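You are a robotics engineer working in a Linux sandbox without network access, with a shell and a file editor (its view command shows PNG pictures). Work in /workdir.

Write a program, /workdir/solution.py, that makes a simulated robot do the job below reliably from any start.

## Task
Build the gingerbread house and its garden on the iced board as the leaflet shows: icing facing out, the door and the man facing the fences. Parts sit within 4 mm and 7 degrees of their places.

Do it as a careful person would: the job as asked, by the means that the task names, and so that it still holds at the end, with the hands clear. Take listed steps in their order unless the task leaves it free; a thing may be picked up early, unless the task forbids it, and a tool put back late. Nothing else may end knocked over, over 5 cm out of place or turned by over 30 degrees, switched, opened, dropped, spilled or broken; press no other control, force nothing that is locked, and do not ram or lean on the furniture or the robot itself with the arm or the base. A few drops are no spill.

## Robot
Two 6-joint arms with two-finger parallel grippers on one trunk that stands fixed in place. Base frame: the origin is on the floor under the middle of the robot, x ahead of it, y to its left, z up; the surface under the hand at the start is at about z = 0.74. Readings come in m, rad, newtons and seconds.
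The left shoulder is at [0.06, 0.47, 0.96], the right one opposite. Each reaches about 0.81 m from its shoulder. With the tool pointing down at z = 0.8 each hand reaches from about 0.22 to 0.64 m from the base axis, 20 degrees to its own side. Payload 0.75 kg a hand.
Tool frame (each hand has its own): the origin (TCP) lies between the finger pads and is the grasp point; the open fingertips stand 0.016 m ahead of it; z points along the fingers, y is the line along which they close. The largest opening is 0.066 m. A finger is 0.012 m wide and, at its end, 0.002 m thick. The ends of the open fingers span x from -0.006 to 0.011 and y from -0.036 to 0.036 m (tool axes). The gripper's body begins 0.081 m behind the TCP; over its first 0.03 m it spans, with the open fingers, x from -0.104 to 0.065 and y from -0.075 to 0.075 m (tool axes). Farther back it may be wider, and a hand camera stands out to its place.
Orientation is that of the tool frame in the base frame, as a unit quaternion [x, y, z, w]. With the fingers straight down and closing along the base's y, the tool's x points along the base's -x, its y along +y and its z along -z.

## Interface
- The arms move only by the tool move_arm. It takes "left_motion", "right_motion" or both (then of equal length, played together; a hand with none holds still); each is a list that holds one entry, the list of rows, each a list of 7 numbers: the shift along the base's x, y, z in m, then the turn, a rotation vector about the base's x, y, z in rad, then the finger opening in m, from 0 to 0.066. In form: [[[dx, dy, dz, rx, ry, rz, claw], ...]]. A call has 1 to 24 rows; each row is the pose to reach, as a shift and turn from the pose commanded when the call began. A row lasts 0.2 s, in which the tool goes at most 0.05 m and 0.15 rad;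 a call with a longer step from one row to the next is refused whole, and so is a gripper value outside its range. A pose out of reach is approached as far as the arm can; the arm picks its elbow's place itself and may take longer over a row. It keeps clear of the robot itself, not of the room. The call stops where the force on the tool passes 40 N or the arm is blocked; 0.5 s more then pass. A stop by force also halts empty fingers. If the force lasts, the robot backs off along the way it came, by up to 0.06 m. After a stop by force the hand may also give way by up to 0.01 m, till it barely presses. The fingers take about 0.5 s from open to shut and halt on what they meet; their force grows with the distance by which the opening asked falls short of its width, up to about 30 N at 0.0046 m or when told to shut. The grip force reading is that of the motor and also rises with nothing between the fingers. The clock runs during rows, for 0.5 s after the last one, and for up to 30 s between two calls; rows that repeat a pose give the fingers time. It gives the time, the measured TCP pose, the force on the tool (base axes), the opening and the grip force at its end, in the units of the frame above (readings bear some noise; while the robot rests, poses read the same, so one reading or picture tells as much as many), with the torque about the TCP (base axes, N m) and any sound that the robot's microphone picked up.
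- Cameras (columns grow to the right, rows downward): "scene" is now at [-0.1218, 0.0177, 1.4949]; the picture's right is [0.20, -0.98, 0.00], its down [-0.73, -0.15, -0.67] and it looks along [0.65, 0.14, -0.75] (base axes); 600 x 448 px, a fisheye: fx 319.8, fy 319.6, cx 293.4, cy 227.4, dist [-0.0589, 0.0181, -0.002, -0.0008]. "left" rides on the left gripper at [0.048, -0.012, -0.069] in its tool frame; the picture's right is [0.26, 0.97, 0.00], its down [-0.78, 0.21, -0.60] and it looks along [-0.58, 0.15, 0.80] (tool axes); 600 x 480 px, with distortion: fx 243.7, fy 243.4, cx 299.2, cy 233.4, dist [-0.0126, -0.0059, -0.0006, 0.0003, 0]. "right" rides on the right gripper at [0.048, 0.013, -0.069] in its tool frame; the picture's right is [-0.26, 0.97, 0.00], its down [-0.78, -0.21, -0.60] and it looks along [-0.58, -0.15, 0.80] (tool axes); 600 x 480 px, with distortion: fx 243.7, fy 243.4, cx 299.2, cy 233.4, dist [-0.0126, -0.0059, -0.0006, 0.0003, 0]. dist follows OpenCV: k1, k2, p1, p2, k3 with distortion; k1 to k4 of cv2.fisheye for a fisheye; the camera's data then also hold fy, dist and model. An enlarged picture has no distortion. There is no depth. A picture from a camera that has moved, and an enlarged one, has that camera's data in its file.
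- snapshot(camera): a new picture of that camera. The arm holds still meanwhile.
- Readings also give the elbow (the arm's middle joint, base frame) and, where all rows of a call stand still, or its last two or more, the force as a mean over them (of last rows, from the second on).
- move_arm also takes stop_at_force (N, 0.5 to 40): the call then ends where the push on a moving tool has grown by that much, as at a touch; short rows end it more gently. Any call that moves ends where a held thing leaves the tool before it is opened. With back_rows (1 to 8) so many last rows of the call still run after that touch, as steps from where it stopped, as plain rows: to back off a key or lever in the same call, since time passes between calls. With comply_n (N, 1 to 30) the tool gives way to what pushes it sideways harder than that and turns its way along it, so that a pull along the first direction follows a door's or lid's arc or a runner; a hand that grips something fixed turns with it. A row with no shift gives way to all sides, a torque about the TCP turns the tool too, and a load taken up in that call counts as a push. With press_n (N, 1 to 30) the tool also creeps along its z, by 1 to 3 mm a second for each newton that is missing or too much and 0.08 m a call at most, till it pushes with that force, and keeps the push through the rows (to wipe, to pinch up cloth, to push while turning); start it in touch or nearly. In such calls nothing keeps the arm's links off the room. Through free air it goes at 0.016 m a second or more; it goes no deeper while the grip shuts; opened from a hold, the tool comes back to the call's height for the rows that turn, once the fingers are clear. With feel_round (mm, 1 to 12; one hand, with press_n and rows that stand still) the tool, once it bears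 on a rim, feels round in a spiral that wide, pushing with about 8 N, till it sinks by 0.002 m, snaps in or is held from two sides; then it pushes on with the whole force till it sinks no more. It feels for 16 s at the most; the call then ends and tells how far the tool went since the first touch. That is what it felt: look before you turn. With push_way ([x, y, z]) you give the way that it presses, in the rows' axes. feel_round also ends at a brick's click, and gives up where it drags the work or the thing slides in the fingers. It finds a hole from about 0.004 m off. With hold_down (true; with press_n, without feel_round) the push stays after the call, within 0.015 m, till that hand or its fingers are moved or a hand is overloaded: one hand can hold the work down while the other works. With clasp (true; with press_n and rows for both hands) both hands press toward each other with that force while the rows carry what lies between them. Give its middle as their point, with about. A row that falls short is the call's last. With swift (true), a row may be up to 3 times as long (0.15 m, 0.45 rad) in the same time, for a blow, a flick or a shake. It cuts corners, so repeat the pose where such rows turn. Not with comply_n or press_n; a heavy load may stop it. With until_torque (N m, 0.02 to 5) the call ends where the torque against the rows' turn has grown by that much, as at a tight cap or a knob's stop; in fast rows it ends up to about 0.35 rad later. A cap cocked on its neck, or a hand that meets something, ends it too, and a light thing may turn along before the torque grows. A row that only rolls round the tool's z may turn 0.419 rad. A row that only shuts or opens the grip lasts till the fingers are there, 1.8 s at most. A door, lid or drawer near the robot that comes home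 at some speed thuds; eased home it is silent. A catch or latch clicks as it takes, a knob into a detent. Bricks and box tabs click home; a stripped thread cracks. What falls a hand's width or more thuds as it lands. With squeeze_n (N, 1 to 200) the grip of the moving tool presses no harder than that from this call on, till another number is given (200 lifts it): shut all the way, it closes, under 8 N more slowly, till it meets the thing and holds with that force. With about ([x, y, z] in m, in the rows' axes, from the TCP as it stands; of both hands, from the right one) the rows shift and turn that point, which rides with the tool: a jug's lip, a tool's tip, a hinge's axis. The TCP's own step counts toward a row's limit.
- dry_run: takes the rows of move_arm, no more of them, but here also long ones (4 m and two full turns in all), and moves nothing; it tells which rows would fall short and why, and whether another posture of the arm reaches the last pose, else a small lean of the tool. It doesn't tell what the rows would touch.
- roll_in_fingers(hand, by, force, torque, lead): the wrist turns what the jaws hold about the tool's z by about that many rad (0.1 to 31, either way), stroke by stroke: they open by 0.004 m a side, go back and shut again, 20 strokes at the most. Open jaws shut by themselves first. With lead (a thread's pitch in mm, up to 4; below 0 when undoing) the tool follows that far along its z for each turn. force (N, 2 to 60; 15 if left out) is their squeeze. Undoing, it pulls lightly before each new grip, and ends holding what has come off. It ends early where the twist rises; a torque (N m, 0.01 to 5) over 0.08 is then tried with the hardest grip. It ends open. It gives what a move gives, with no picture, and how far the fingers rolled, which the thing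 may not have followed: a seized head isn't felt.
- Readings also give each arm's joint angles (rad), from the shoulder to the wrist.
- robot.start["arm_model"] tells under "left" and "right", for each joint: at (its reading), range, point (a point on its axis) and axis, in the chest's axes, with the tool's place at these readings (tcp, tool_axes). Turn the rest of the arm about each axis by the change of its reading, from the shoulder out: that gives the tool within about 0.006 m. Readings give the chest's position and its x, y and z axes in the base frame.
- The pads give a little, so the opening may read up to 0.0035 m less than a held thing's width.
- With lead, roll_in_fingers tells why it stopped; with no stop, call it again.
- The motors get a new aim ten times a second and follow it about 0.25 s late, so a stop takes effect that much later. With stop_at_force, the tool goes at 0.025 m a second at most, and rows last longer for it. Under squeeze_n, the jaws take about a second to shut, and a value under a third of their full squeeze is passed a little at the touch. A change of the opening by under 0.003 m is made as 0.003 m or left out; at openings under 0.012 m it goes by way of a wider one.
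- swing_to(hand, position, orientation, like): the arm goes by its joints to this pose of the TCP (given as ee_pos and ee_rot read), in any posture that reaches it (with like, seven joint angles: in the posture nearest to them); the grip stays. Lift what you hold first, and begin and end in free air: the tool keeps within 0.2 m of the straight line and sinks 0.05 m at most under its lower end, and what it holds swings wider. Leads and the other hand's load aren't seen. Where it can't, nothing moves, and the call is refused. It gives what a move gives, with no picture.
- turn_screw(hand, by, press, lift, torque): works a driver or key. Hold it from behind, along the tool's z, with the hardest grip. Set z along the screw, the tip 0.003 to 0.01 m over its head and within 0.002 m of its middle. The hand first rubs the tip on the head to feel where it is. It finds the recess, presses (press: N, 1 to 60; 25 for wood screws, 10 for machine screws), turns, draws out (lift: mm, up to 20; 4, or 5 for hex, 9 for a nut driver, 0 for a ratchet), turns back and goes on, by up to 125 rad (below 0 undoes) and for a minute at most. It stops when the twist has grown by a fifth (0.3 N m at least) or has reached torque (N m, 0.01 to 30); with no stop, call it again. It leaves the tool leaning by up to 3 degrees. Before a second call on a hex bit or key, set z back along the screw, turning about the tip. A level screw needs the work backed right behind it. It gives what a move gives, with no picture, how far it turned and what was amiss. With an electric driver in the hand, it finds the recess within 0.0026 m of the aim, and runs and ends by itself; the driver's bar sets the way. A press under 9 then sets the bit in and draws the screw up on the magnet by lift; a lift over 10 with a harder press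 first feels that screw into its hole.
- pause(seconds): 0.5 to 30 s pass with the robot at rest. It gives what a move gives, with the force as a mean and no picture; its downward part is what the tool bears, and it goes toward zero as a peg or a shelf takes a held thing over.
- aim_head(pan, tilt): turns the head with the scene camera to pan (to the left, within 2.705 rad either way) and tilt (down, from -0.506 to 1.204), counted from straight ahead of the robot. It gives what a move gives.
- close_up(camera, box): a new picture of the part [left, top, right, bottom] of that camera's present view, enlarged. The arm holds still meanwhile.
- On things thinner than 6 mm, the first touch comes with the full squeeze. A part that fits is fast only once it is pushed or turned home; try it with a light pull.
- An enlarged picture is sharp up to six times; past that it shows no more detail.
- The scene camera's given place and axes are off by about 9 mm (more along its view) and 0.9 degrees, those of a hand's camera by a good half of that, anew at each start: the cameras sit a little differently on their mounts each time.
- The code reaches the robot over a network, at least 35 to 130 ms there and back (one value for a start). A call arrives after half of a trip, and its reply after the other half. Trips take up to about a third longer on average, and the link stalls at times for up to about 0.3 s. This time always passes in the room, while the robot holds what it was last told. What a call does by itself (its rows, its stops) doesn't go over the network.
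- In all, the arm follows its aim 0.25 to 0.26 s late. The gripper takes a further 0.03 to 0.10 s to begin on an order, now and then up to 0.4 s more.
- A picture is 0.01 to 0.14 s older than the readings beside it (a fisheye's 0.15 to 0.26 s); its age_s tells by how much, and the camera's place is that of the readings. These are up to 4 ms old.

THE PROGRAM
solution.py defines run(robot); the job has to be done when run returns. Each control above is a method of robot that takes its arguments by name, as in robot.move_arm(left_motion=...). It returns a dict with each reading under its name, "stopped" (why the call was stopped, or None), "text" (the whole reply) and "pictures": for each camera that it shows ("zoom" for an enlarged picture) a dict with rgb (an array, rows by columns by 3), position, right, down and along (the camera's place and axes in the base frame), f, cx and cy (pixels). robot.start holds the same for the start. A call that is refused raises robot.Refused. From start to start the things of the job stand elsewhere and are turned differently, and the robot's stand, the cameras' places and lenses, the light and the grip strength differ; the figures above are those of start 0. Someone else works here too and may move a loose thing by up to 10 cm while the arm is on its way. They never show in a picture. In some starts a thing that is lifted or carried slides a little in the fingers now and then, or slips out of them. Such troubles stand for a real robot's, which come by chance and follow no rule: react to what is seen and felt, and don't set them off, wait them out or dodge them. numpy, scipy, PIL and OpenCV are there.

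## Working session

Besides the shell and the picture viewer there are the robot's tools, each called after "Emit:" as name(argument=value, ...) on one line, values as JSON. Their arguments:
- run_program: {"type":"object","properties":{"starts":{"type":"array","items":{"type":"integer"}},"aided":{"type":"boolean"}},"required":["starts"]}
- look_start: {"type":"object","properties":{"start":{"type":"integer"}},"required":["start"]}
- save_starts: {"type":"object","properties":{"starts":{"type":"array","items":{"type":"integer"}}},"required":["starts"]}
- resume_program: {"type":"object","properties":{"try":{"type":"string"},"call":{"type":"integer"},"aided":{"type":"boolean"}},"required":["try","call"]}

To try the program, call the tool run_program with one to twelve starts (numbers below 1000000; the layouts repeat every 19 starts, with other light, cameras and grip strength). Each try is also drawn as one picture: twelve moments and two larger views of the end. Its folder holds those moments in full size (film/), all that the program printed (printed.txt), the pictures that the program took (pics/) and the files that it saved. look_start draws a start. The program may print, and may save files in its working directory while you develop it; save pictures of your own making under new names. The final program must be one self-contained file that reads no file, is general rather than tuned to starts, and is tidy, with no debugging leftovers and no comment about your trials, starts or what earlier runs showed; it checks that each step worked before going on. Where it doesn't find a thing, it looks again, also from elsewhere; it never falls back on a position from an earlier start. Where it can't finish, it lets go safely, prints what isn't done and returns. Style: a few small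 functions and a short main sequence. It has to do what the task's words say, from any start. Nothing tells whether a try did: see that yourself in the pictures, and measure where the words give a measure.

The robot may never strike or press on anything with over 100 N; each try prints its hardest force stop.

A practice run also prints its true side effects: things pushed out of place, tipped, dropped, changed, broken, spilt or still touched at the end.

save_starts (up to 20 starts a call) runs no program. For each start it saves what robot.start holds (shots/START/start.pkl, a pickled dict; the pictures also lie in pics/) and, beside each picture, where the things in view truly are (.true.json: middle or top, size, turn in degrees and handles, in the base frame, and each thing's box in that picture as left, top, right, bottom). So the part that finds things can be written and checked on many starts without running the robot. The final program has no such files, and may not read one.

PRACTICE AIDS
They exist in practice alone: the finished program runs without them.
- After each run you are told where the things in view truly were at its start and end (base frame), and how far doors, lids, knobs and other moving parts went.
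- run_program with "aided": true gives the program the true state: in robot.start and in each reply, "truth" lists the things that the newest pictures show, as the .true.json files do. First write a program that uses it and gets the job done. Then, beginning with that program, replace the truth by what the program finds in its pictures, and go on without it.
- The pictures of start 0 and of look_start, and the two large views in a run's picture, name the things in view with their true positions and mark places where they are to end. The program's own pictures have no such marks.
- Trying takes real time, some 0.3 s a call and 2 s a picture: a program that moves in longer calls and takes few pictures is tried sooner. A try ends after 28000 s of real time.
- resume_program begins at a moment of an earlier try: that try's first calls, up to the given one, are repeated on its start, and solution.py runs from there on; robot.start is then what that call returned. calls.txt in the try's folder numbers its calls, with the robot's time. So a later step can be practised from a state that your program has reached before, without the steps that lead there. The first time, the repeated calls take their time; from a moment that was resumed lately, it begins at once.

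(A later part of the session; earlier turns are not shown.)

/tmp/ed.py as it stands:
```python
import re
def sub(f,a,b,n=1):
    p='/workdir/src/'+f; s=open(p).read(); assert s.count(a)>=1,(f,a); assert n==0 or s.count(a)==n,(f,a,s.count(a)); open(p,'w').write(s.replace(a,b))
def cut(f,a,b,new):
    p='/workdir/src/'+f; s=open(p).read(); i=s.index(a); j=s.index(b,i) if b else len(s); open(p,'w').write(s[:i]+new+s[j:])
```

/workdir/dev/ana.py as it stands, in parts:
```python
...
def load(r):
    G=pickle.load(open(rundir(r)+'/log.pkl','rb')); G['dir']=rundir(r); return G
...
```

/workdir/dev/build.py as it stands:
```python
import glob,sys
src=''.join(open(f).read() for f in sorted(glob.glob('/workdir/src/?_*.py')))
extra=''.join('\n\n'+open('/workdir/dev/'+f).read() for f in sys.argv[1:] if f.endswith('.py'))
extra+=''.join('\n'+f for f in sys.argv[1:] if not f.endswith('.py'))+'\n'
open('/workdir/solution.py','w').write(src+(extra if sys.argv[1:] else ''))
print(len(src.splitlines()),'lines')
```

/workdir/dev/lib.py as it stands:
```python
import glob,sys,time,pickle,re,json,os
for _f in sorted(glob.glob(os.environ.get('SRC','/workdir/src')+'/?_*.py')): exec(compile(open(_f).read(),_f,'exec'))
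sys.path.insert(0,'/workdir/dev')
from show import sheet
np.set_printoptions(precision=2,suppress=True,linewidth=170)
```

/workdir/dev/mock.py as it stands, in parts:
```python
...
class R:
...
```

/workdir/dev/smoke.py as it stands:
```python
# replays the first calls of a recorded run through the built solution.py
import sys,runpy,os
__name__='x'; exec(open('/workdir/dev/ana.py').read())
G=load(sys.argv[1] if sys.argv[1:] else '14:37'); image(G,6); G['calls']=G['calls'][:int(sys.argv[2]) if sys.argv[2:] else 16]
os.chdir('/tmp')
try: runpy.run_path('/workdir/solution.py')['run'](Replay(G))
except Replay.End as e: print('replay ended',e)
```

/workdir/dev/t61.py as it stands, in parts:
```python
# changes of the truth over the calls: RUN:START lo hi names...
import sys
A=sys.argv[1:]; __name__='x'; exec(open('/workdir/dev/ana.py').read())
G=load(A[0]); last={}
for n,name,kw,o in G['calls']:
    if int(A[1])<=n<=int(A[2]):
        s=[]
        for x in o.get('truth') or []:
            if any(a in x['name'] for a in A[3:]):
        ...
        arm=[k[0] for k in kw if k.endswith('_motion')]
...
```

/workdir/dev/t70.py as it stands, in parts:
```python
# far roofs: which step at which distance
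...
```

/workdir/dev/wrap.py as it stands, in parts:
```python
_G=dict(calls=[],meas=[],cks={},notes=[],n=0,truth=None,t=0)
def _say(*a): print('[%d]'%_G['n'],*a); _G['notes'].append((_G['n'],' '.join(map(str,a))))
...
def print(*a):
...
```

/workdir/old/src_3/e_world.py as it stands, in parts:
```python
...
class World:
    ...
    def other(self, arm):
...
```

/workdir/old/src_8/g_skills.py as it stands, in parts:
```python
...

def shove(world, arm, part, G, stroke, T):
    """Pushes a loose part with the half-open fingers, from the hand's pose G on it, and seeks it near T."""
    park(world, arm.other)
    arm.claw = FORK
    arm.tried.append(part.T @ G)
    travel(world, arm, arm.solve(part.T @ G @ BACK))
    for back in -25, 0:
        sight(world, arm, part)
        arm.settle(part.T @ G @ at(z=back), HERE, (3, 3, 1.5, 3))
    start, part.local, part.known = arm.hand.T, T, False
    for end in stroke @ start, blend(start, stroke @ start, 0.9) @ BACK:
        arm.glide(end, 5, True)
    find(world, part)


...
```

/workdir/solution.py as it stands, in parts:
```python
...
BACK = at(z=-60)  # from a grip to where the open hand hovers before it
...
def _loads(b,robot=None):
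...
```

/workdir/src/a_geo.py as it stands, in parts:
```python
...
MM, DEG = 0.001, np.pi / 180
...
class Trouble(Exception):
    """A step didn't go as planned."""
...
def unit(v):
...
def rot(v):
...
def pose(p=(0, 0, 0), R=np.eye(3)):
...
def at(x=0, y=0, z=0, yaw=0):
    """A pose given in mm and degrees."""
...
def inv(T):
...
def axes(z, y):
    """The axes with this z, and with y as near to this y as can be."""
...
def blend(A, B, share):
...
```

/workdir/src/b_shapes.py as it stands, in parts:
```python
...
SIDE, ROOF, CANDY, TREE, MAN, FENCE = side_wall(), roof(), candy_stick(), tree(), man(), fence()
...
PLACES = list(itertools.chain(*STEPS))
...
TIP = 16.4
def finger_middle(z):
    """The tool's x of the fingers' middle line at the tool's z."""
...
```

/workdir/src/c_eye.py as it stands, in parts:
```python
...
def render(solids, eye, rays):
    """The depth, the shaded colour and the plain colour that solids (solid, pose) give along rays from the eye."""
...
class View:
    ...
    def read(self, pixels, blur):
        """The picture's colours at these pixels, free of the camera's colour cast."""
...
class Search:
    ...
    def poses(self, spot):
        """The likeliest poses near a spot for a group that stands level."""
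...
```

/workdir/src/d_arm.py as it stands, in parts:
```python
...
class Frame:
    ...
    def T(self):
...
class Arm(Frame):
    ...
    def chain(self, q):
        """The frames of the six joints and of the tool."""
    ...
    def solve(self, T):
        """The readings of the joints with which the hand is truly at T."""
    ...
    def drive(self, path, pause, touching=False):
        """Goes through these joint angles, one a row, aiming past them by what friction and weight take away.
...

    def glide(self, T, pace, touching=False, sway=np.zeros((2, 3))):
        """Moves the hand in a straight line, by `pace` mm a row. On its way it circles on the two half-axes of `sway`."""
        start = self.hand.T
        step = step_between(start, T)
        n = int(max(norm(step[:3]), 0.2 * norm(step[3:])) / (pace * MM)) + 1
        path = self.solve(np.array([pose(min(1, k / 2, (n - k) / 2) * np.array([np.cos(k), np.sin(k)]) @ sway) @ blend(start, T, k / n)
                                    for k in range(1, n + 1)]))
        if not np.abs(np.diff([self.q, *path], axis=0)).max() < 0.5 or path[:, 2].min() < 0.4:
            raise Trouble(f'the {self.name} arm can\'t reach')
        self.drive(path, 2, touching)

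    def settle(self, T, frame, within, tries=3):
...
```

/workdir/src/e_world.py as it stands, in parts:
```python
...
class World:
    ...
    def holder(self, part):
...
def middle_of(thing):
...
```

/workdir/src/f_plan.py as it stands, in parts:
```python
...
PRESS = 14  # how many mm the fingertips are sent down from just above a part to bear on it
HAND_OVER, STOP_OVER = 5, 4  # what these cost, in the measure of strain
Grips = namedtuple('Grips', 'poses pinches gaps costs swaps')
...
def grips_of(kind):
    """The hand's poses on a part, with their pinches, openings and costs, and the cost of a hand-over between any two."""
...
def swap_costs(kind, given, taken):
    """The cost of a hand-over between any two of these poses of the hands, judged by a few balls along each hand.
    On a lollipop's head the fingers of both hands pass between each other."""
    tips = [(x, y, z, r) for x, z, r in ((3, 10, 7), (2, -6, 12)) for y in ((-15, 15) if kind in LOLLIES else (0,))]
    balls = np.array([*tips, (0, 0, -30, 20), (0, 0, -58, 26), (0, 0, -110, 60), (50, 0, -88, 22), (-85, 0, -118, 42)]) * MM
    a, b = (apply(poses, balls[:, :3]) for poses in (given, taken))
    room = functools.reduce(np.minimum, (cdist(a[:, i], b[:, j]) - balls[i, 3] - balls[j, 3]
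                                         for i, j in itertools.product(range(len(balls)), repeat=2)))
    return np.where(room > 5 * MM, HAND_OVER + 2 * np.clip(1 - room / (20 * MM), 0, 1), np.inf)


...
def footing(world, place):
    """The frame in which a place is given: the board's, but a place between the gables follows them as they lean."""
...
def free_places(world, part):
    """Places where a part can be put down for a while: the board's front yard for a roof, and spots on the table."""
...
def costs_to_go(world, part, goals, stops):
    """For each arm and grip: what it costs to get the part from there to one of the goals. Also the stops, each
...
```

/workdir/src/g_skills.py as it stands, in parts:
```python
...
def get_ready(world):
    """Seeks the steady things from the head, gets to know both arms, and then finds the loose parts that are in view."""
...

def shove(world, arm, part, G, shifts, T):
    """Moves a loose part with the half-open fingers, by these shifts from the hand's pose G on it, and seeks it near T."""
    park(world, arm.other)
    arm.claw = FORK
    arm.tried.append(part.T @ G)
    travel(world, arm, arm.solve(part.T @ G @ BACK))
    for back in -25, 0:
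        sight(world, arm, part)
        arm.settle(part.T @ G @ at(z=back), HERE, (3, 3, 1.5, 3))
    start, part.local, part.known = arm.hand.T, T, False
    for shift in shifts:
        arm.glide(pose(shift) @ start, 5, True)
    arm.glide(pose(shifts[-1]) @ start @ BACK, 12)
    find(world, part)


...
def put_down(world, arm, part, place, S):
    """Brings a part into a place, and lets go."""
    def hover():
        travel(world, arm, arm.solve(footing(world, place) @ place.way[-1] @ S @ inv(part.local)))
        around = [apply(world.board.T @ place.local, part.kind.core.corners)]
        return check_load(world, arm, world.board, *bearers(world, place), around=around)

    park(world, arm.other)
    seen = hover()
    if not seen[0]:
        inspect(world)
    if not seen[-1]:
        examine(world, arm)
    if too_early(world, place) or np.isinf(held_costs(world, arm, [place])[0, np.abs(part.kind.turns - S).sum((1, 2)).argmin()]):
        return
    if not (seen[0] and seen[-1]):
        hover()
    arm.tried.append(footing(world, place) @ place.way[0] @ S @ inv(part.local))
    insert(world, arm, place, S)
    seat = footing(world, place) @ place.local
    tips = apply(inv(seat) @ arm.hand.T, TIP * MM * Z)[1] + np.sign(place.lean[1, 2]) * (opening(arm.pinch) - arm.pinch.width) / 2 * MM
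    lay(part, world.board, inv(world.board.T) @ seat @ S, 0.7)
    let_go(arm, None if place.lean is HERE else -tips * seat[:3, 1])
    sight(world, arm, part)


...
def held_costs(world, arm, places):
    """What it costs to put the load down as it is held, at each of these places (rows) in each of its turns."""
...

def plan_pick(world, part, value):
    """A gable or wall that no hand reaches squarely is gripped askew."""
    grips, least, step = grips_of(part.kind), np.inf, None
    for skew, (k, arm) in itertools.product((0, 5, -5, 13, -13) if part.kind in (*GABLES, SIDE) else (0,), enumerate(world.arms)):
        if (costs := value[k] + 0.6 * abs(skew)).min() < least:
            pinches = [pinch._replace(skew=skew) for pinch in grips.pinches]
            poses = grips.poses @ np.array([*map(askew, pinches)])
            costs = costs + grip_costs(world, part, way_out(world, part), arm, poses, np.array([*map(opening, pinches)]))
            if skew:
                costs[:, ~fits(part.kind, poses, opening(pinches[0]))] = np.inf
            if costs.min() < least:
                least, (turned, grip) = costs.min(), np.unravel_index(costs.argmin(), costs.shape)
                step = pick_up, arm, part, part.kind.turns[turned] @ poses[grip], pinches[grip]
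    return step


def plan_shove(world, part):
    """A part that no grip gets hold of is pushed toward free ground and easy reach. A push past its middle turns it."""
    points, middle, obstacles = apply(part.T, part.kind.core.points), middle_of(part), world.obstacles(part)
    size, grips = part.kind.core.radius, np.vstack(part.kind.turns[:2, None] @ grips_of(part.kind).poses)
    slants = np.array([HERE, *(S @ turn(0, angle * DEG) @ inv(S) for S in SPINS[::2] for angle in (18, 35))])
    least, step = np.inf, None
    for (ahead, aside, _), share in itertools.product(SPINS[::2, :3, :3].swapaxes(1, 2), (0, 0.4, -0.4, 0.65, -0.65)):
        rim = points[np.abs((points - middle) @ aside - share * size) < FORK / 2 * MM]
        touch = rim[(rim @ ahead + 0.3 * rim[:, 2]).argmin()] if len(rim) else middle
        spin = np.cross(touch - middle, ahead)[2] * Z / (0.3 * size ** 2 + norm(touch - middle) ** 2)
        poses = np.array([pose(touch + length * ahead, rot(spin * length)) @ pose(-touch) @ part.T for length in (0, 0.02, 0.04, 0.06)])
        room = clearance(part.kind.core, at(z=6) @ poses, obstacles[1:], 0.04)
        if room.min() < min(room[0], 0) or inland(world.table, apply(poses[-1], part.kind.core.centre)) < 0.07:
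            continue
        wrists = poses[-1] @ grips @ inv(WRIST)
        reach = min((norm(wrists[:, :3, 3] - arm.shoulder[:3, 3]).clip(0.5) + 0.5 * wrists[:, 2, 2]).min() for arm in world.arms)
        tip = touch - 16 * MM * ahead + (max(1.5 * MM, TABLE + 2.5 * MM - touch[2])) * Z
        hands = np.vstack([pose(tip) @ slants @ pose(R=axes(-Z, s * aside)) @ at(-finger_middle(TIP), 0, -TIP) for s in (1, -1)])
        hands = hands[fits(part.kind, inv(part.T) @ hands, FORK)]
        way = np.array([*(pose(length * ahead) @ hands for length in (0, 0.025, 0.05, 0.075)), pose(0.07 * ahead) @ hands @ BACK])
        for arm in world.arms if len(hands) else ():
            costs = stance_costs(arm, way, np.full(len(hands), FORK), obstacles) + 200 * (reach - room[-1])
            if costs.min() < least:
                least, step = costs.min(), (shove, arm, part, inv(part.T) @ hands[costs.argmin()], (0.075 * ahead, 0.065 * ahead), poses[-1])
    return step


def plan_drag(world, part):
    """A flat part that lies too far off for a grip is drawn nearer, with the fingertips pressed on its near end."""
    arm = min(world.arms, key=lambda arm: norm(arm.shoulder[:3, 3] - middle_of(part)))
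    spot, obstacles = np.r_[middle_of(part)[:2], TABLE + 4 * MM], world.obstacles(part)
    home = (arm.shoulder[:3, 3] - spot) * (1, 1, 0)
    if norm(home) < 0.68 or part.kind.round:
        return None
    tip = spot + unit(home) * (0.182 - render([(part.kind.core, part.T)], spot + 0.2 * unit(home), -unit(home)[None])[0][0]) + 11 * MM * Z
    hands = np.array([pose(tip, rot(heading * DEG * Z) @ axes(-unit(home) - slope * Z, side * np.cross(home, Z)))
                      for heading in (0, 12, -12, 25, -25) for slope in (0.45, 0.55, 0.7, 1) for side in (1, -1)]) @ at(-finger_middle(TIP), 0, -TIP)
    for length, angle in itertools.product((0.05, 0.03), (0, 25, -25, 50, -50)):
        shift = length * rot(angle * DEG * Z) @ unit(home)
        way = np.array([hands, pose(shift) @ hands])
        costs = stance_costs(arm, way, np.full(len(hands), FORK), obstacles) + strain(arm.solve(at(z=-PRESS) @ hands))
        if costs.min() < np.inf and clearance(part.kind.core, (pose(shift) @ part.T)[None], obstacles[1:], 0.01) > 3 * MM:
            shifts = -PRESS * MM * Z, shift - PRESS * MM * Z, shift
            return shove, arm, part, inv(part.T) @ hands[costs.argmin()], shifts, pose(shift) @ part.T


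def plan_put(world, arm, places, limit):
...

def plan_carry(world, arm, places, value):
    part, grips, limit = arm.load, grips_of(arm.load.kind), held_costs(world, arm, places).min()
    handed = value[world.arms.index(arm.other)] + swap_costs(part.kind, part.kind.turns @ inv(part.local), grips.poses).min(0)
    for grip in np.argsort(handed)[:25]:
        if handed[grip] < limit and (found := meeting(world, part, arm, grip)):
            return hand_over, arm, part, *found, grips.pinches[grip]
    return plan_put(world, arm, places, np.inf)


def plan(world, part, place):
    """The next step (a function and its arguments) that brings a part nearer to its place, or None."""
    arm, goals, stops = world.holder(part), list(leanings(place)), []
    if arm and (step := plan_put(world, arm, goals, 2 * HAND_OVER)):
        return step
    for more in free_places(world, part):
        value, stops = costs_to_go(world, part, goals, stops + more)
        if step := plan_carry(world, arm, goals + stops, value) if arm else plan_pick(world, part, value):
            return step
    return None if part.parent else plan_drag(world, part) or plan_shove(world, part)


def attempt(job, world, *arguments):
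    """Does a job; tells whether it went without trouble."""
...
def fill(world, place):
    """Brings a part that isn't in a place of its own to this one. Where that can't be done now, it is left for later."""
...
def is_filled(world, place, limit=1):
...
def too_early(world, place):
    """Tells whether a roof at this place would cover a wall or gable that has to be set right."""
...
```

```bash
cd /workdir; cat > /tmp/e2.py <<'E'
exec(open('/tmp/ed.py').read())
sub('g_skills.py','''    if too_early(world, place) or np.isinf(held_costs(world, arm, [place])[0, np.abs(part.kind.turns - S).sum((1, 2)).argmin()]):
        return
    if not (seen[0] and seen[-1]):
        hover()
    arm.tried.append(footing(world, place) @ place.way[0] @ S @ inv(part.local))
''','''    arm.tried.append(footing(world, place) @ place.way[0] @ S @ inv(part.local))
    if too_early(world, place) or np.isinf(held_costs(world, arm, [place])[0, np.abs(part.kind.turns - S).sum((1, 2)).argmin()]):
        return
    if not (seen[0] and seen[-1]):
        hover()
''')
sub('f_plan.py','''    On a lollipop's head the fingers of both hands pass between each other."""''',
'''    On a lollipop's head the fingers of both hands pass between each other. A wafer may crack between two hands."""''')
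sub('f_plan.py',"HAND_OVER + 2 * np.clip(1 - room / (20 * MM), 0, 1), np.inf)","HAND_OVER + 2 * np.clip(1 - room / (20 * MM), 0, 1) + 20 * (kind is FENCE), np.inf)")
sub('g_skills.py','''    tip = spot + unit(home) * (0.182 - render([(part.kind.core, part.T)], spot + 0.2 * unit(home), -unit(home)[None])[0][0]) + 11 * MM * Z
    hands = np.array([pose(tip, rot(heading * DEG * Z) @ axes(-unit(home) - slope * Z, side * np.cross(home, Z)))
                      for heading in (0, 12, -12, 25, -25) for slope in (0.45, 0.55, 0.7, 1) for side in (1, -1)]) @ at(-finger_middle(TIP), 0, -TIP)
    for length, angle in itertools.product((0.05, 0.03), (0, 25, -25, 50, -50)):
        shift = length * rot(angle * DEG * Z) @ unit(home)
''','''    home = unit(home)
    rim = spot + home * (0.2 - render([(part.kind.core, part.T)], spot + 0.2 * home, -home[None])[0][0])
    slants = np.array([pose(R=rot(heading * DEG * Z) @ axes(-home - slope * Z, side * np.cross(home, Z)))
                       for heading in (0, 10, -10, 22, -22) for slope in (0.7, 0.8, 1) for side in (1, -1)])
    for length, inset, angle in itertools.product((0.05, 0.03), (0.022, 0.015, 0.009), (0, 25, -25, 50, -50)):
        hands = pose(rim - inset * home + 11 * MM * Z) @ slants @ at(-finger_middle(TIP), 0, -TIP)
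        shift = length * rot(angle * DEG * Z) @ home
''')
E
python /tmp/e2.py; timeout 400 python dev/t70.py 0.74 0.755 0.77 0.785 0.80 0.81 | cut -c1-150
cat > dev/t74.py <<'E'
# what is planned at checkpoints
import sys
A=sys.argv[1:]; sys.argv=sys.argv[:1]; __name__='x'; exec(open('/workdir/dev/ana.py').read()); exec(open('/workdir/dev/mock.py').read().split("\n",1)[1])
G=load(A[0])
for n in map(int,A[2:]):
    w=_loads(G['cks'][n][1],R()); place=PLACES[int(A[1])]
    for a in w.arms:
        if a.load: a._w=a.pinch.width
    print(n,end=' '); fill(w,place); print(is_filled(w,place))
E
timeout 400 python dev/t74.py 019:165 12 715 731 772
```

```text
0.74 0 grip inf drag (array([ 0.77,  0.14, -0.62]), array([0.75, 0.33, 0.77]), array([-0.05,  0.01,  0.  ]), array([ 0.32,  1.14,  0.9 , -1.02,  0.5 ,
0.74 50 grip inf drag (array([ 0.59, -0.39, -0.71]), array([0.73, 0.34, 0.77]), array([-0.05,  0.01,  0.  ]), array([ 0.11,  1.05,  1.03,  0.77,  0.51
0.74 90 grip inf drag (array([ 0.7 ,  0.13, -0.71]), array([0.73, 0.33, 0.77]), array([-0.05,  0.01,  0.  ]), array([ 0.31,  1.09,  0.96, -0.79,  0.54
0.755 0 grip inf drag (array([ 0.78, -0.02, -0.62]), array([0.76, 0.33, 0.77]), array([-0.05, -0.01,  0.  ]), array([ 0.26,  1.16,  0.87, -0.69,  0.33
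0.755 50 grip inf drag (array([ 0.7 ,  0.13, -0.71]), array([0.74, 0.33, 0.77]), array([-0.05,  0.01,  0.  ]), array([ 0.31,  1.12,  0.89, -0.75,  0.5
0.755 90 grip inf drag (array([ 0.77,  0.14, -0.62]), array([0.74, 0.33, 0.77]), array([-0.05,  0.01,  0.  ]), array([ 0.32,  1.13,  0.94, -1.05,  0.4
0.77 0 grip inf drag None 0.4s
0.77 50 grip inf drag (array([ 0.77,  0.14, -0.62]), array([0.75, 0.33, 0.77]), array([-0.05,  0.01,  0.  ]), array([ 0.32,  1.16,  0.87, -0.99,  0.51
0.77 90 grip inf drag (array([ 0.69, -0.14, -0.71]), array([0.76, 0.33, 0.77]), array([-0.04, -0.03,  0.  ]), array([ 0.21,  1.16,  0.8 , -0.03,  0.44
0.785 0 grip inf drag None 0.4s
0.785 50 grip inf drag (array([ 0.69, -0.14, -0.71]), array([0.76, 0.33, 0.77]), array([-0.04, -0.03,  0.  ]), array([ 0.21,  1.16,  0.79, -0.03,  0.4
0.785 90 grip inf drag (array([ 0.78, -0.02, -0.62]), array([0.76, 0.33, 0.77]), array([-0.05, -0.01,  0.  ]), array([ 0.26,  1.15,  0.89, -0.71,  0.3
0.8 0 grip inf drag None 0.3s
0.8 50 grip inf drag None 0.3s
0.8 90 grip inf drag None 0.4s
0.81 0 grip inf drag None 0.4s
0.81 50 grip inf drag None 0.4s
0.81 90 grip inf drag None 0.3s
715 pick:r(-7,27,w8) put_:r0(z-1.0) True
731 hand:r(-19,26,w8) hand:l(-7,27,w8) put_:r0(z-1.0) True
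772 hand:r(-19,26,w8) hand:l(-7,27,w8) put_:r0(z-1.0) True
```

```bash
cd /workdir; cat > /tmp/e3.py <<'E'
exec(open('/tmp/ed.py').read())
sub('f_plan.py',"+ 20 * (kind is FENCE)","+ RASH * (kind is FENCE)")
sub('f_plan.py',"HAND_OVER, STOP_OVER = 5, 4  # what these cost, in the measure of strain","HAND_OVER, STOP_OVER, RASH = 5, 4, 50  # costs in the measure of strain; a rash way is taken only if there is no other")
sub('g_skills.py',"def plan_pick(world, part, value):","def plan_pick(world, part, value, least):")
sub('g_skills.py',"    grips, least, step = grips_of(part.kind), np.inf, None\n","    grips, step = grips_of(part.kind), None\n")
sub('g_skills.py','''def plan_carry(world, arm, places, value):
    part, grips, limit = arm.load, grips_of(arm.load.kind), held_costs(world, arm, places).min()
''','''def plan_carry(world, arm, places, value, limit):
    part, grips, least = arm.load, grips_of(arm.load.kind), min(limit, held_costs(world, arm, places).min())
''')
sub('g_skills.py',"if handed[grip] < limit and","if handed[grip] < least and")
sub('g_skills.py',"    return plan_put(world, arm, places, np.inf)\n\n\ndef plan(","    return plan_put(world, arm, places, limit)\n\n\ndef plan(")
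sub('g_skills.py','''    for more in free_places(world, part):
        value, stops = costs_to_go(world, part, goals, stops + more)
        if step := plan_carry(world, arm, goals + stops, value) if arm else plan_pick(world, part, value):
''','''    for more in (choices := list(free_places(world, part))):
        (value, stops), limit = costs_to_go(world, part, goals, stops + more), np.inf if more is choices[-1] else RASH
        if step := plan_carry(world, arm, goals + stops, value, limit) if arm else plan_pick(world, part, value, limit):
''')
E
python /tmp/e3.py; time timeout 400 python dev/t74.py 019:165 12 715 731 772
```

```text
715 pick:r(-7,27,w8) put_:r0(z-1.0) True
731 put_:rTABLE(z-1.0)[5s] pick:r(0,21,w56) put_:r0(z-1.0) True
772 put_:rTABLE(z-1.0)[5s] pick:r(0,21,w56) put_:r0(z-1.0) True
real	0m15.780s
user	0m15.792s
sys	0m0.185s
```

```bash
cd /workdir; cat > dev/x5.py <<'E'
def _main(robot):
    w=World(robot); get_ready(w)
    part=max((t for t in w.things if t.kind is ROOF),key=lambda t:t.T[0,3])
    def tr(name): return [(x['centre'],x['yaw']) for x in _G['truth'] or [] if name in x['name']]
    for k in range(2):
        step=plan_drag(w,part)
        _say('drag',step and (step[4][-1],(part.T@step[3])[:3,2]),'from',middle_of(part))
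        if not step: break
        attempt(step[0],w,*step[1:]); _say('now',part.known,middle_of(part),tr('roof'))
    fence=min((t for t in w.things if t.kind is FENCE),key=lambda t:-t.T[1,3]); place=PLACES[12]
    step=plan(w,fence,place); attempt(step[0],w,*step[1:]); arm=w.holder(fence)
    if arm:
        step=plan_put(w,arm,list(itertools.chain(*free_places(w,fence))),np.inf); attempt(step[0],w,*step[1:]); _say('on table',middle_of(fence),tr('fence'))
    fill(w,place); _say('filled',is_filled(w,place),tr('fence'))
E
cd dev; (timeout 560 python mock.py 0 1 2 3 4 5 6 7 8 9 > /tmp/m1.txt 2>&1 &) ; timeout 560 python mock.py 10 11 12 13 14 15 16 17 18 > /tmp/m2.txt 2>&1; sleep 20; grep -c time /tmp/m1.txt /tmp/m2.txt; grep -E "FAILED|NOGRIP|ROUTEFAIL|Error" /tmp/m?.txt | cut -c1-300; grep -o "FENCE.*" /tmp/m?.txt | cut -c1-200
```

```text
/tmp/m1.txt:10
/tmp/m2.txt:9
/tmp/m1.txt:FENCE pick:r(7,27,w8) put_:r0(z-1.0) FENCE pick:r(-7,27,w8) put_:r0(z-1.0)   time 31 s, sim 783 s, looks 264
/tmp/m1.txt:FENCE pick:r(-7,27,w8) put_:r0(z-1.0) FENCE pick:r(-7,27,w8) put_:r0(z-1.0)   time 28 s, sim 742 s, looks 264
/tmp/m1.txt:FENCE pick:r(-7,27,w8) put_:r0(z-1.0) FENCE pick:r(-7,27,w8) put_:r0(z-1.0)   time 26 s, sim 723 s, looks 248
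/tmp/m1.txt:FENCE pick:r(-7,27,w8) put_:r0(z-1.0) FENCE pick:r(-7,27,w8) put_:r0(z-1.0)   time 30 s, sim 793 s, looks 270
/tmp/m1.txt:FENCE pick:r(0,21,w56) put_:r0(z-0.7) FENCE pick:r(-7,27,w8) put_:r0(z-1.0)   time 28 s, sim 775 s, looks 270
/tmp/m1.txt:FENCE pick:r(0,21,w56) put_:r0(z-0.7) FENCE pick:r(7,27,w8) put_:r0(z-1.0)   time 28 s, sim 759 s, looks 270
/tmp/m1.txt:FENCE pick:r(0,21,w56) put_:r0(z-0.7) FENCE pick:r(-7,27,w8) put_:r0(z-1.0)   time 25 s, sim 723 s, looks 258
/tmp/m1.txt:FENCE pick:r(0,21,w56) put_:r0(z-1.0) FENCE pick:r(7,27,w8) put_:r0(z-1.0)   time 27 s, sim 753 s, looks 264
/tmp/m1.txt:FENCE pick:r(0,21,w56) put_:r0(z-1.0) FENCE pick:r(7,27,w8) put_:r0(z-1.0)   time 27 s, sim 740 s, looks 258
/tmp/m1.txt:FENCE pick:r(0,21,w56) put_:r0(z-1.0) FENCE pick:r(-7,27,w8) put_:r0(z-1.0)   time 29 s, sim 770 s, looks 264
/tmp/m2.txt:FENCE pick:r(-7,27,w8) put_:r0(z-1.0) FENCE pick:r(-7,27,w8) put_:r0(z-1.0)   time 33 s, sim 746 s, looks 264
/tmp/m2.txt:FENCE pick:r(0,21,w56) put_:r0(z-0.7) FENCE pick:r(-7,27,w8) put_:r0(z-1.0)   time 27 s, sim 751 s, looks 264
/tmp/m2.txt:FENCE pick:r(7,27,w8) put_:r0(z-1.0) FENCE pick:r(-7,27,w8) put_:r0(z-1.0)   time 26 s, sim 697 s, looks 252
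/tmp/m2.txt:FENCE pick:r(7,27,w8) put_:r0(z-1.0) FENCE pick:r(-7,27,w8) put_:r0(z-1.0)   time 28 s, sim 760 s, looks 270
/tmp/m2.txt:FENCE pick:r(-7,27,w8) put_:r0(z-1.0) FENCE pick:r(-7,27,w8) put_:r0(z-1.0)   time 28 s, sim 784 s, looks 270
/tmp/m2.txt:FENCE pick:r(-7,27,w8) put_:r0(z-1.0) FENCE pick:r(-7,27,w8) put_:r0(z-1.0)   time 29 s, sim 761 s, looks 270
/tmp/m2.txt:FENCE pick:r(0,21,w56) put_:r0(z-1.0) FENCE pick:r(-7,27,w8) put_:r0(z-1.0)   time 30 s, sim 754 s, looks 254
/tmp/m2.txt:FENCE pick:r(0,21,w56) put_:r0(z-0.7) FENCE pick:r(-7,27,w8) put_:r0(z-1.0)   time 32 s, sim 750 s, looks 264
/tmp/m2.txt:FENCE pick:r(0,21,w56) put_:r0(z-1.0) FENCE pick:r(7,27,w8) put_:r0(z-1.0)   time 29 s, sim 749 s, looks 258
```

```bash
cd /workdir; python dev/build.py keep.py wrap.py x5.py && timeout 300 python dev/smoke.py 18:140 100 2>&1 | tail -3
```

```text
2118 lines
x.Replay.End: close_up

calls 62 sim 166 s real 51 s cpu 58 s
```

Emit:
run_program(starts=[171,178,180], aided=true)

```text
start 171: the program ran to its end; ended at 372 s after 166 calls; force stops 0; side effects: none; picture: runs/020_start171/film.png
truly, at the start (base frame, m): iced board middle [0.498, -0.078, 0.756], turned -90.0 degrees; gingerbread door gable middle [0.552, 0.199, 0.812], turned -85.0 degrees; gingerbread window gable middle [0.623, 0.206, 0.812], turned -85.0 degrees; gingerbread side wall middle [0.413, 0.187, 0.783], turned -85.0 degrees; gingerbread side wall middle [0.483, 0.193, 0.783], turned -85.0 degrees; gingerbread roof middle [0.405, 0.412, 0.754], turned -114.0 degrees; gingerbread roof middle [0.748, 0.36, 0.754], turned 51.0 degrees; biscuit tree middle [0.625, -0.343, 0.793], turned -98.0 degrees; biscuit tree middle [0.613, -0.426, 0.793],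 turned -98.0 degrees; gingerbread man middle [0.535, -0.372, 0.786], turned -98.0 degrees; wafer fence middle [0.457, -0.319, 0.772], turned -98.0 degrees; wafer fence middle [0.445, -0.402, 0.772], turned -98.0 degrees; red lollipop middle [0.799, -0.422, 0.748], turned 64.0 degrees; yellow lollipop middle [0.498, -0.486, 0.748], turned 122.0 degrees; candy stick middle [0.57, -0.519, 0.758], turned -94.0 degrees; trimmings stand middle [0.535, -0.372, 0.754], turned -98.0 degrees
truly, at the end (base frame, m): iced board middle [0.498, -0.078, 0.756], turned -90.0 degrees; gingerbread door gable middle [0.552, 0.199, 0.812], turned -85.0 degrees; gingerbread window gable middle [0.623, 0.206, 0.812], turned -85.0 degrees; gingerbread side wall middle [0.413, 0.187, 0.783], turned -85.0 degrees; gingerbread side wall middle [0.483, 0.193, 0.783], turned -85.0 degrees; gingerbread roof middle [0.405, 0.412, 0.754], turned -114.0 degrees; gingerbread roof middle [0.75, 0.36, 0.754], turned 51.0 degrees; gingerbread man middle [0.535, -0.372, 0.786], turned -98.0 degrees; wafer fence middle [0.457, -0.609, 0.761], turned -178.0 degrees; wafer fence middle [0.403, -0.028, 0.774], turned 90.0 degrees; yellow lollipop middle [0.498, -0.486, 0.748], turned 122.0 degrees; wall stand middle [0.518, 0.196, 0.751], turned -85.0 degrees; trimmings stand middle [0.535, -0.372, 0.754], turned -98.0 degrees; leaflet middle [0.821, -0.079, 0.873], turned -89.0 degrees
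[65] drag (array([-0.05,  0.01,  0.  ]), array([ 0.7 , -0.43, -0.57])) from [0.76 0.35 0.75]
[82] now True [0.75 0.35 0.75] [([0.405, 0.412, 0.754], -114.0), ([0.746, 0.36, 0.754], 51.0)]
[82] drag (array([-0.05,  0.01,  0.  ]), array([ 0.69,  0.15, -0.71])) from [0.75 0.35 0.75]
[99] now True [0.76 0.35 0.75] [([0.405, 0.412, 0.754], -114.0), ([0.75, 0.36, 0.754], 51.0)]
[133] on table [ 0.45 -0.61  0.76] [([0.457, -0.609, 0.761], -178.0), ([0.445, -0.402, 0.772], -98.0)]
[166] filled True [([0.457, -0.609, 0.761], -178.0), ([0.403, -0.028, 0.774], 90.0)]
calls 166 sim 372 s real 1266 s cpu 101 s

start 178: the program ran to its end; ended at 395 s after 176 calls; force stops 0; side effects: none; picture: runs/020_start178/film.png
truly, at the start (base frame, m): iced board middle [0.498, -0.007, 0.756], turned -90.0 degrees; gingerbread door gable middle [0.537, 0.243, 0.812], turned -90.0 degrees; gingerbread window gable middle [0.608, 0.243, 0.812], turned -90.0 degrees; gingerbread side wall middle [0.398, 0.243, 0.783], turned -90.0 degrees; gingerbread side wall middle [0.468, 0.243, 0.783], turned -90.0 degrees; gingerbread roof middle [0.426, 0.435, 0.754], turned -95.0 degrees; gingerbread roof middle [0.756, 0.422, 0.754], turned 176.0 degrees; biscuit tree middle [0.637, -0.257, 0.793], turned -87.0 degrees; biscuit tree middle [0.64, -0.341, 0.793], turned -87.0 degrees; gingerbread man middle [0.553, -0.303, 0.786], turned -87.0 degrees; wafer fence middle [0.467, -0.265, 0.772], turned -87.0 degrees; wafer fence middle [0.47, -0.348, 0.772], turned -87.0 degrees; red lollipop middle [0.349, -0.207, 0.748], turned 16.0 degrees; yellow lollipop middle [0.497, -0.449, 0.759], turned 125.0 degrees; candy stick middle [0.564, -0.447, 0.758], turned -103.0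 degrees; trimmings stand middle [0.553, -0.303, 0.754], turned -87.0 degrees
truly, at the end (base frame, m): iced board middle [0.498, -0.007, 0.756], turned -90.0 degrees; gingerbread door gable middle [0.537, 0.243, 0.812], turned -90.0 degrees; gingerbread window gable middle [0.608, 0.243, 0.812], turned -90.0 degrees; gingerbread side wall middle [0.398, 0.243, 0.783], turned -90.0 degrees; gingerbread side wall middle [0.468, 0.243, 0.783], turned -90.0 degrees; gingerbread roof middle [0.426, 0.435, 0.754], turned -95.0 degrees; gingerbread roof middle [0.761, 0.421, 0.754], turned 176.0 degrees; gingerbread man middle [0.554, -0.303, 0.786], turned -87.0 degrees; wafer fence middle [0.463, -0.536, 0.761], turned -90.0 degrees; wafer fence middle [0.405, 0.044, 0.774], turned -90.0 degrees; red lollipop middle [0.349, -0.207, 0.748], turned 16.0 degrees; yellow lollipop middle [0.497, -0.449, 0.759], turned 125.0 degrees; candy stick middle [0.564, -0.447, 0.758], turned -103.0 degrees; wall stand middle [0.503, 0.243, 0.751], turned -90.0 degrees; trimmings stand middle [0.554, -0.303, 0.754], turned -87.0 degrees; leaflet middle [0.822, -0.011, 0.873], turned -89.0 degrees
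[72] drag (array([-0.05,  0.  ,  0.  ]), array([ 0.64, -0.31, -0.71])) from [0.76 0.42 0.75]
[90] now True [0.76 0.42 0.75] [([0.426, 0.435, 0.754], -95.0), ([0.759, 0.422, 0.754], 176.0)]
[90] drag (array([-0.05,  0.  ,  0.  ]), array([ 0.67,  0.22, -0.71])) from [0.76 0.42 0.75]
[108] now True [0.77 0.42 0.75] [([0.426, 0.435, 0.754], -95.0), ([0.761, 0.421, 0.754], 176.0)]
[143] on table [ 0.46 -0.54  0.76] [([0.463, -0.536, 0.761], -90.0), ([0.47, -0.348, 0.772], -87.0)]
[176] filled True [([0.463, -0.536, 0.761], -90.0), ([0.405, 0.044, 0.774], -90.0)]
calls 176 sim 395 s real 1308 s cpu 112 s

start 180: the program ran to its end; ended at 388 s after 171 calls; force stops 0; side effects: none; picture: runs/020_start180/film.png
truly, at the start (base frame, m): iced board middle [0.533, -0.042, 0.756], turned -90.0 degrees; gingerbread door gable middle [0.579, 0.214, 0.812], turned -100.0 degrees; gingerbread window gable middle [0.649, 0.202, 0.812], turned -100.0 degrees; gingerbread side wall middle [0.442, 0.238, 0.783], turned -100.0 degrees; gingerbread side wall middle [0.511, 0.226, 0.783], turned -100.0 degrees; gingerbread roof middle [0.418, 0.406, 0.754], turned -31.0 degrees; gingerbread roof middle [0.771, 0.365, 0.754], turned -11.0 degrees; biscuit tree middle [0.651, -0.302, 0.793], turned -101.0 degrees; biscuit tree middle [0.635, -0.385, 0.793], turned -101.0 degrees; gingerbread man middle [0.559, -0.328, 0.786], turned -101.0 degrees; wafer fence middle [0.484, -0.27, 0.772], turned -101.0 degrees; wafer fence middle [0.468, -0.353, 0.772], turned -101.0 degrees; red lollipop middle [0.436, -0.396, 0.754], turned 41.0 degrees; yellow lollipop middle [0.483, -0.219, 0.748], turned -86.0 degrees; candy stick middle [0.42, -0.474, 0.758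], turned -56.0 degrees; trimmings stand middle [0.559, -0.328, 0.754], turned -101.0 degrees
truly, at the end (base frame, m): iced board middle [0.533, -0.042, 0.756], turned -90.0 degrees; gingerbread door gable middle [0.579, 0.214, 0.812], turned -100.0 degrees; gingerbread window gable middle [0.649, 0.202, 0.812], turned -100.0 degrees; gingerbread roof middle [0.418, 0.406, 0.754], turned -31.0 degrees; gingerbread roof middle [0.776, 0.363, 0.754], turned -11.0 degrees; gingerbread man middle [0.561, -0.328, 0.786], turned -101.0 degrees; wafer fence middle [0.456, -0.576, 0.761], turned 89.0 degrees; wafer fence middle [0.439, 0.008, 0.775], turned -90.0 degrees; red lollipop middle [0.429, -0.404, 0.748], turned -141.0 degrees; yellow lollipop middle [0.484, -0.213, 0.748], turned -54.0 degrees; candy stick middle [0.42, -0.474, 0.758], turned -56.0 degrees; wall stand middle [0.545, 0.22, 0.751], turned -100.0 degrees; trimmings stand middle [0.561, -0.328, 0.754], turned -101.0 degrees; leaflet middle [0.852, -0.042, 0.873], turned -90.0 degrees
[68] drag (array([-0.05,  0.01,  0.  ]), array([ 0.61, -0.35, -0.71])) from [0.77 0.37 0.75]
[86] now True [0.77 0.37 0.75] [([0.418, 0.406, 0.754], -31.0), ([0.774, 0.364, 0.754], -11.0)]
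[86] drag (array([-0.05,  0.01,  0.  ]), array([ 0.69,  0.17, -0.71])) from [0.77 0.37 0.75]
[102] now True [0.77 0.37 0.75] [([0.418, 0.406, 0.754], -31.0), ([0.776, 0.363, 0.754], -11.0)]
[138] on table [ 0.46 -0.57  0.76] [([0.456, -0.576, 0.761], 89.0), ([0.468, -0.353, 0.772], -101.0)]
[171] filled True [([0.456, -0.576, 0.761], 89.0), ([0.439, 0.008, 0.775], -90.0)]
calls 171 sim 388 s real 1314 s cpu 104 s
```

```bash
cd /workdir; timeout 100 python dev/t61.py 020:178 72 90 roof | cut -c1-200;  timeout 100 python dev/t61.py 020:180 68 86 roof | cut -c1-200; timeout 100 python dev/t61.py 020:171 65 82 roof | cut -c1-200
```

```text
72 0 close read roof (426, 435, 754, -95.0, 0); read roof (756, 422, 754, 176.0, 0)
73 207 move_ r [ 392. -611. 1032.] F[ 3. -2.  0.] g66.0 
74 210 move_ r [ 220. -621. 1079.] F[ 1. -1.  0.] g66.0 
75 214 move_ l [687. 440. 811.] F[-3. -0.  1.] g24.2 
77 217 move_ l [709. 431. 786.] F[-4.  0.  1.] g24.2 
79 220 move_ l [726. 424. 768.] F[-4.  0.  1.] g24.2 
80 221 move_ l [725. 424. 766.] F[ 5.  0. -3.] g24.2 
81 222 move_ l [724. 424. 766.] F[ 6.  2. -3.] g24.2 
82 224 move_ l [730. 424. 764.] F[-3. -0.  8.] g24.2 read roof (759, 422, 754, 176.0, 0)
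83 227 move_ l [679. 424. 758.] F[ 6.  1. -1.] g24.2 
84 229 move_ l [676. 424. 766.] F[ 4. -0. -3.] g24.2 
85 231 move_ l [638. 443. 809.] F[ 4. -0. -2.] g24.2 
86 236 move_ l [ 221.  619. 1080.] F[0. 3. 1.] g24.2 
88 239 move_ l [ 491.  603. 1030.] F[-3. -1.  0.] g66.0 
89 242 move_ l [671. 456. 902.] F[-5. -1.  1.] g66.0 
68 0 close read roof (418, 406, 754, -31.0, 0); read roof (771, 365, 754, -11.0, 0)
69 196 move_ r [ 220. -620. 1079.] F[ 1. -2.  1.] g66.1 
70 200 move_ l [703. 401. 815.] F[-4.  0.  2.] g23.8 
72 203 move_ l [725. 392. 789.] F[-4.  0.  1.] g23.8 
73 204 move_ l [725. 391. 789.] F[-4. -0.  2.] g23.8 
74 205 move_ l [725. 391. 790.] F[ 3.  1. -2.] g23.8 
76 208 move_ l [740. 382. 771.] F[-5. -0.  1.] g23.8 
77 209 move_ l [740. 381. 771.] F[-5.  1.  1.] g23.8 
78 211 move_ l [746. 381. 769.] F[-4. -0.  8.] g23.8 read roof (774, 364, 754, -11.0, 0)
79 214 move_ l [693. 389. 760.] F[ 4. -0. -2.] g23.8 
80 216 move_ l [691. 390. 769.] F[ 4. -0. -3.] g23.8 
81 218 move_ l [654. 411. 812.] F[ 4. -0. -2.] g23.8 
82 222 move_ l [ 221.  621. 1080.] F[2. 2. 1.] g23.8 
84 226 move_ l [ 505.  586. 1030.] F[-3. -2. -1.] g66.1 
85 229 move_ l [680. 411. 907.] F[-6.  1. -1.] g66.1 
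65 0 close read roof (405, 412, 754, -114.0, 0); read roof (748, 360, 754, 51.0, 0)
66 179 move_ r [ 377. -628. 1012.] F[ 3. -1.  1.] g66.1 
67 182 move_ r [ 221. -619. 1079.] F[ 2. -2.  2.] g66.1 
68 187 move_ l [650. 386. 801.] F[-2.  0.  2.] g23.8 
70 190 move_ l [673. 370. 780.] F[-4. -0.  2.] g23.8 
72 192 move_ l [689. 358. 767.] F[-3.  0.  2.] g23.8 
73 193 move_ l [690. 358. 767.] F[-4. -0.  1.] g23.8 
74 195 move_ l [699. 357. 765.] F[-2. -0.  9.] g23.8 read roof (749, 360, 754, 51.0, 0)
75 198 move_ l [646. 364. 759.] F[ 6. -1. -1.] g23.8 read roof (746, 360, 754, 51.0, 0)
76 200 move_ l [643. 366. 767.] F[ 3.  0. -3.] g23.8 
77 202 move_ l [602. 391. 803.] F[ 3. -1. -2.] g23.8 
78 207 move_ l [ 220.  619. 1081.] F[1. 1. 0.] g23.8 
80 211 move_ l [ 491.  601. 1029.] F[-3. -2. -0.] g65.9 
81 215 move_ l [673. 443. 881.] F[-5. -0.  0.] g65.9 
```

```bash
cd /workdir; cat > /tmp/e4.py <<'E'
exec(open('/tmp/ed.py').read())
sub('d_arm.py','''    def glide(self, T, pace''','''    def follow(self, poses, touching):
        """Aims the hand at these poses, one a row."""
        path = self.solve(np.array(poses))
        if not np.abs(np.diff([self.q, *path], axis=0)).max() < 0.5 or path[:, 2].min() < 0.4:
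            raise Trouble(f'the {self.name} arm can\\'t reach')
        self.drive(path, 2, touching)

    def glide(self, T, pace''')
sub('d_arm.py','''        path = self.solve(np.array([pose(min(1, k / 2, (n - k) / 2) * np.array([np.cos(k), np.sin(k)]) @ sway) @ blend(start, T, k / n)
                                    for k in range(1, n + 1)]))
        if not np.abs(np.diff([self.q, *path], axis=0)).max() < 0.5 or path[:, 2].min() < 0.4:
            raise Trouble(f'the {self.name} arm can\\'t reach')
        self.drive(path, 2, touching)
''','''        self.follow([pose(min(1, k / 2, (n - k) / 2) * np.array([np.cos(k), np.sin(k)]) @ sway) @ blend(start, T, k / n)
                     for k in range(1, n + 1)], touching)
''')
sub('g_skills.py','''def shove(world, arm, part, G, shifts, T):
    """Moves a loose part with the half-open fingers, by these shifts from the hand's pose G on it, and seeks it near T."""''',
'''def shove(world, arm, part, G, stroke, T):
    """Moves a loose part with the half-open fingers, by a stroke from the hand's pose G on it, and seeks it near T."""''')
sub('g_skills.py','''    for shift in shifts:
        arm.glide(pose(shift) @ start, 5, True)
    arm.glide(pose(shifts[-1]) @ start @ BACK, 12)
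''','''    arm.follow([pose(shift) @ start for shift in stroke], True)
    arm.glide(pose(stroke[-1]) @ start @ BACK, 8, True)
''')
sub('g_skills.py','''(0.075 * ahead, 0.065 * ahead), poses[-1])''','''stroke, poses[-1])''')
sub('g_skills.py','''        way = np.array([*(pose(length * ahead) @ hands for length in (0, 0.025, 0.05, 0.075)), pose(0.07 * ahead) @ hands @ BACK])
''','''        stroke = np.r_[5:76:5, 75, 70, 65][:, None] * MM * ahead
        way = np.array([*(pose(length * ahead) @ hands for length in (0, 0.025, 0.05, 0.075)), pose(stroke[-1]) @ hands @ BACK])
''')
sub('g_skills.py','''            shifts = -PRESS * MM * Z, shift - PRESS * MM * Z, shift
            return shove, arm, part, inv(part.T) @ hands[costs.argmin()], shifts, pose(shift) @ part.T
''','''            stroke = np.outer(np.linspace(-0.25, 1.25, 19).clip(0, 1), shift) - np.outer(np.r_[1, 2, [3] * 14, 2, 1, 0] / 3, PRESS * MM * Z)
            return shove, arm, part, inv(part.T) @ hands[costs.argmin()], stroke, pose(shift) @ part.T
''')
E
python /tmp/e4.py; cat > dev/x5.py <<'E'
def _main(robot):
    global PRESS
    w=World(robot); get_ready(w)
    part=max((t for t in w.things if t.kind is ROOF),key=lambda t:t.T[0,3])
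    def tr(name): return [(x['centre'],x['yaw']) for x in _G['truth'] or [] if name in x['name']]
    for PRESS in (14,20,10):
        step=plan_drag(w,part)
        _say('drag',PRESS,step and (step[4][-1],(part.T@step[3])[:3,2]),'from',middle_of(part))
        if not step: break
        attempt(step[0],w,*step[1:]); _say('now',part.known,middle_of(part),tr('roof'))
E
timeout 100 python dev/t70.py 0.755 | cut -c1-150; python dev/build.py keep.py wrap.py x5.py
```

```text
0.755 0 grip inf drag (array([ 0.78, -0.02, -0.62]), array([0.76, 0.33, 0.77]), array([-0.05, -0.01,  0.  ]), array([ 0.26,  1.16,  0.87, -0.69,  0.33
0.755 50 grip inf drag (array([ 0.7 ,  0.13, -0.71]), array([0.74, 0.33, 0.77]), array([-0.05,  0.01,  0.  ]), array([ 0.31,  1.12,  0.89, -0.75,  0.5
0.755 90 grip inf drag (array([ 0.77,  0.14, -0.62]), array([0.74, 0.33, 0.77]), array([-0.05,  0.01,  0.  ]), array([ 0.32,  1.13,  0.94, -1.05,  0.4
2122 lines
```

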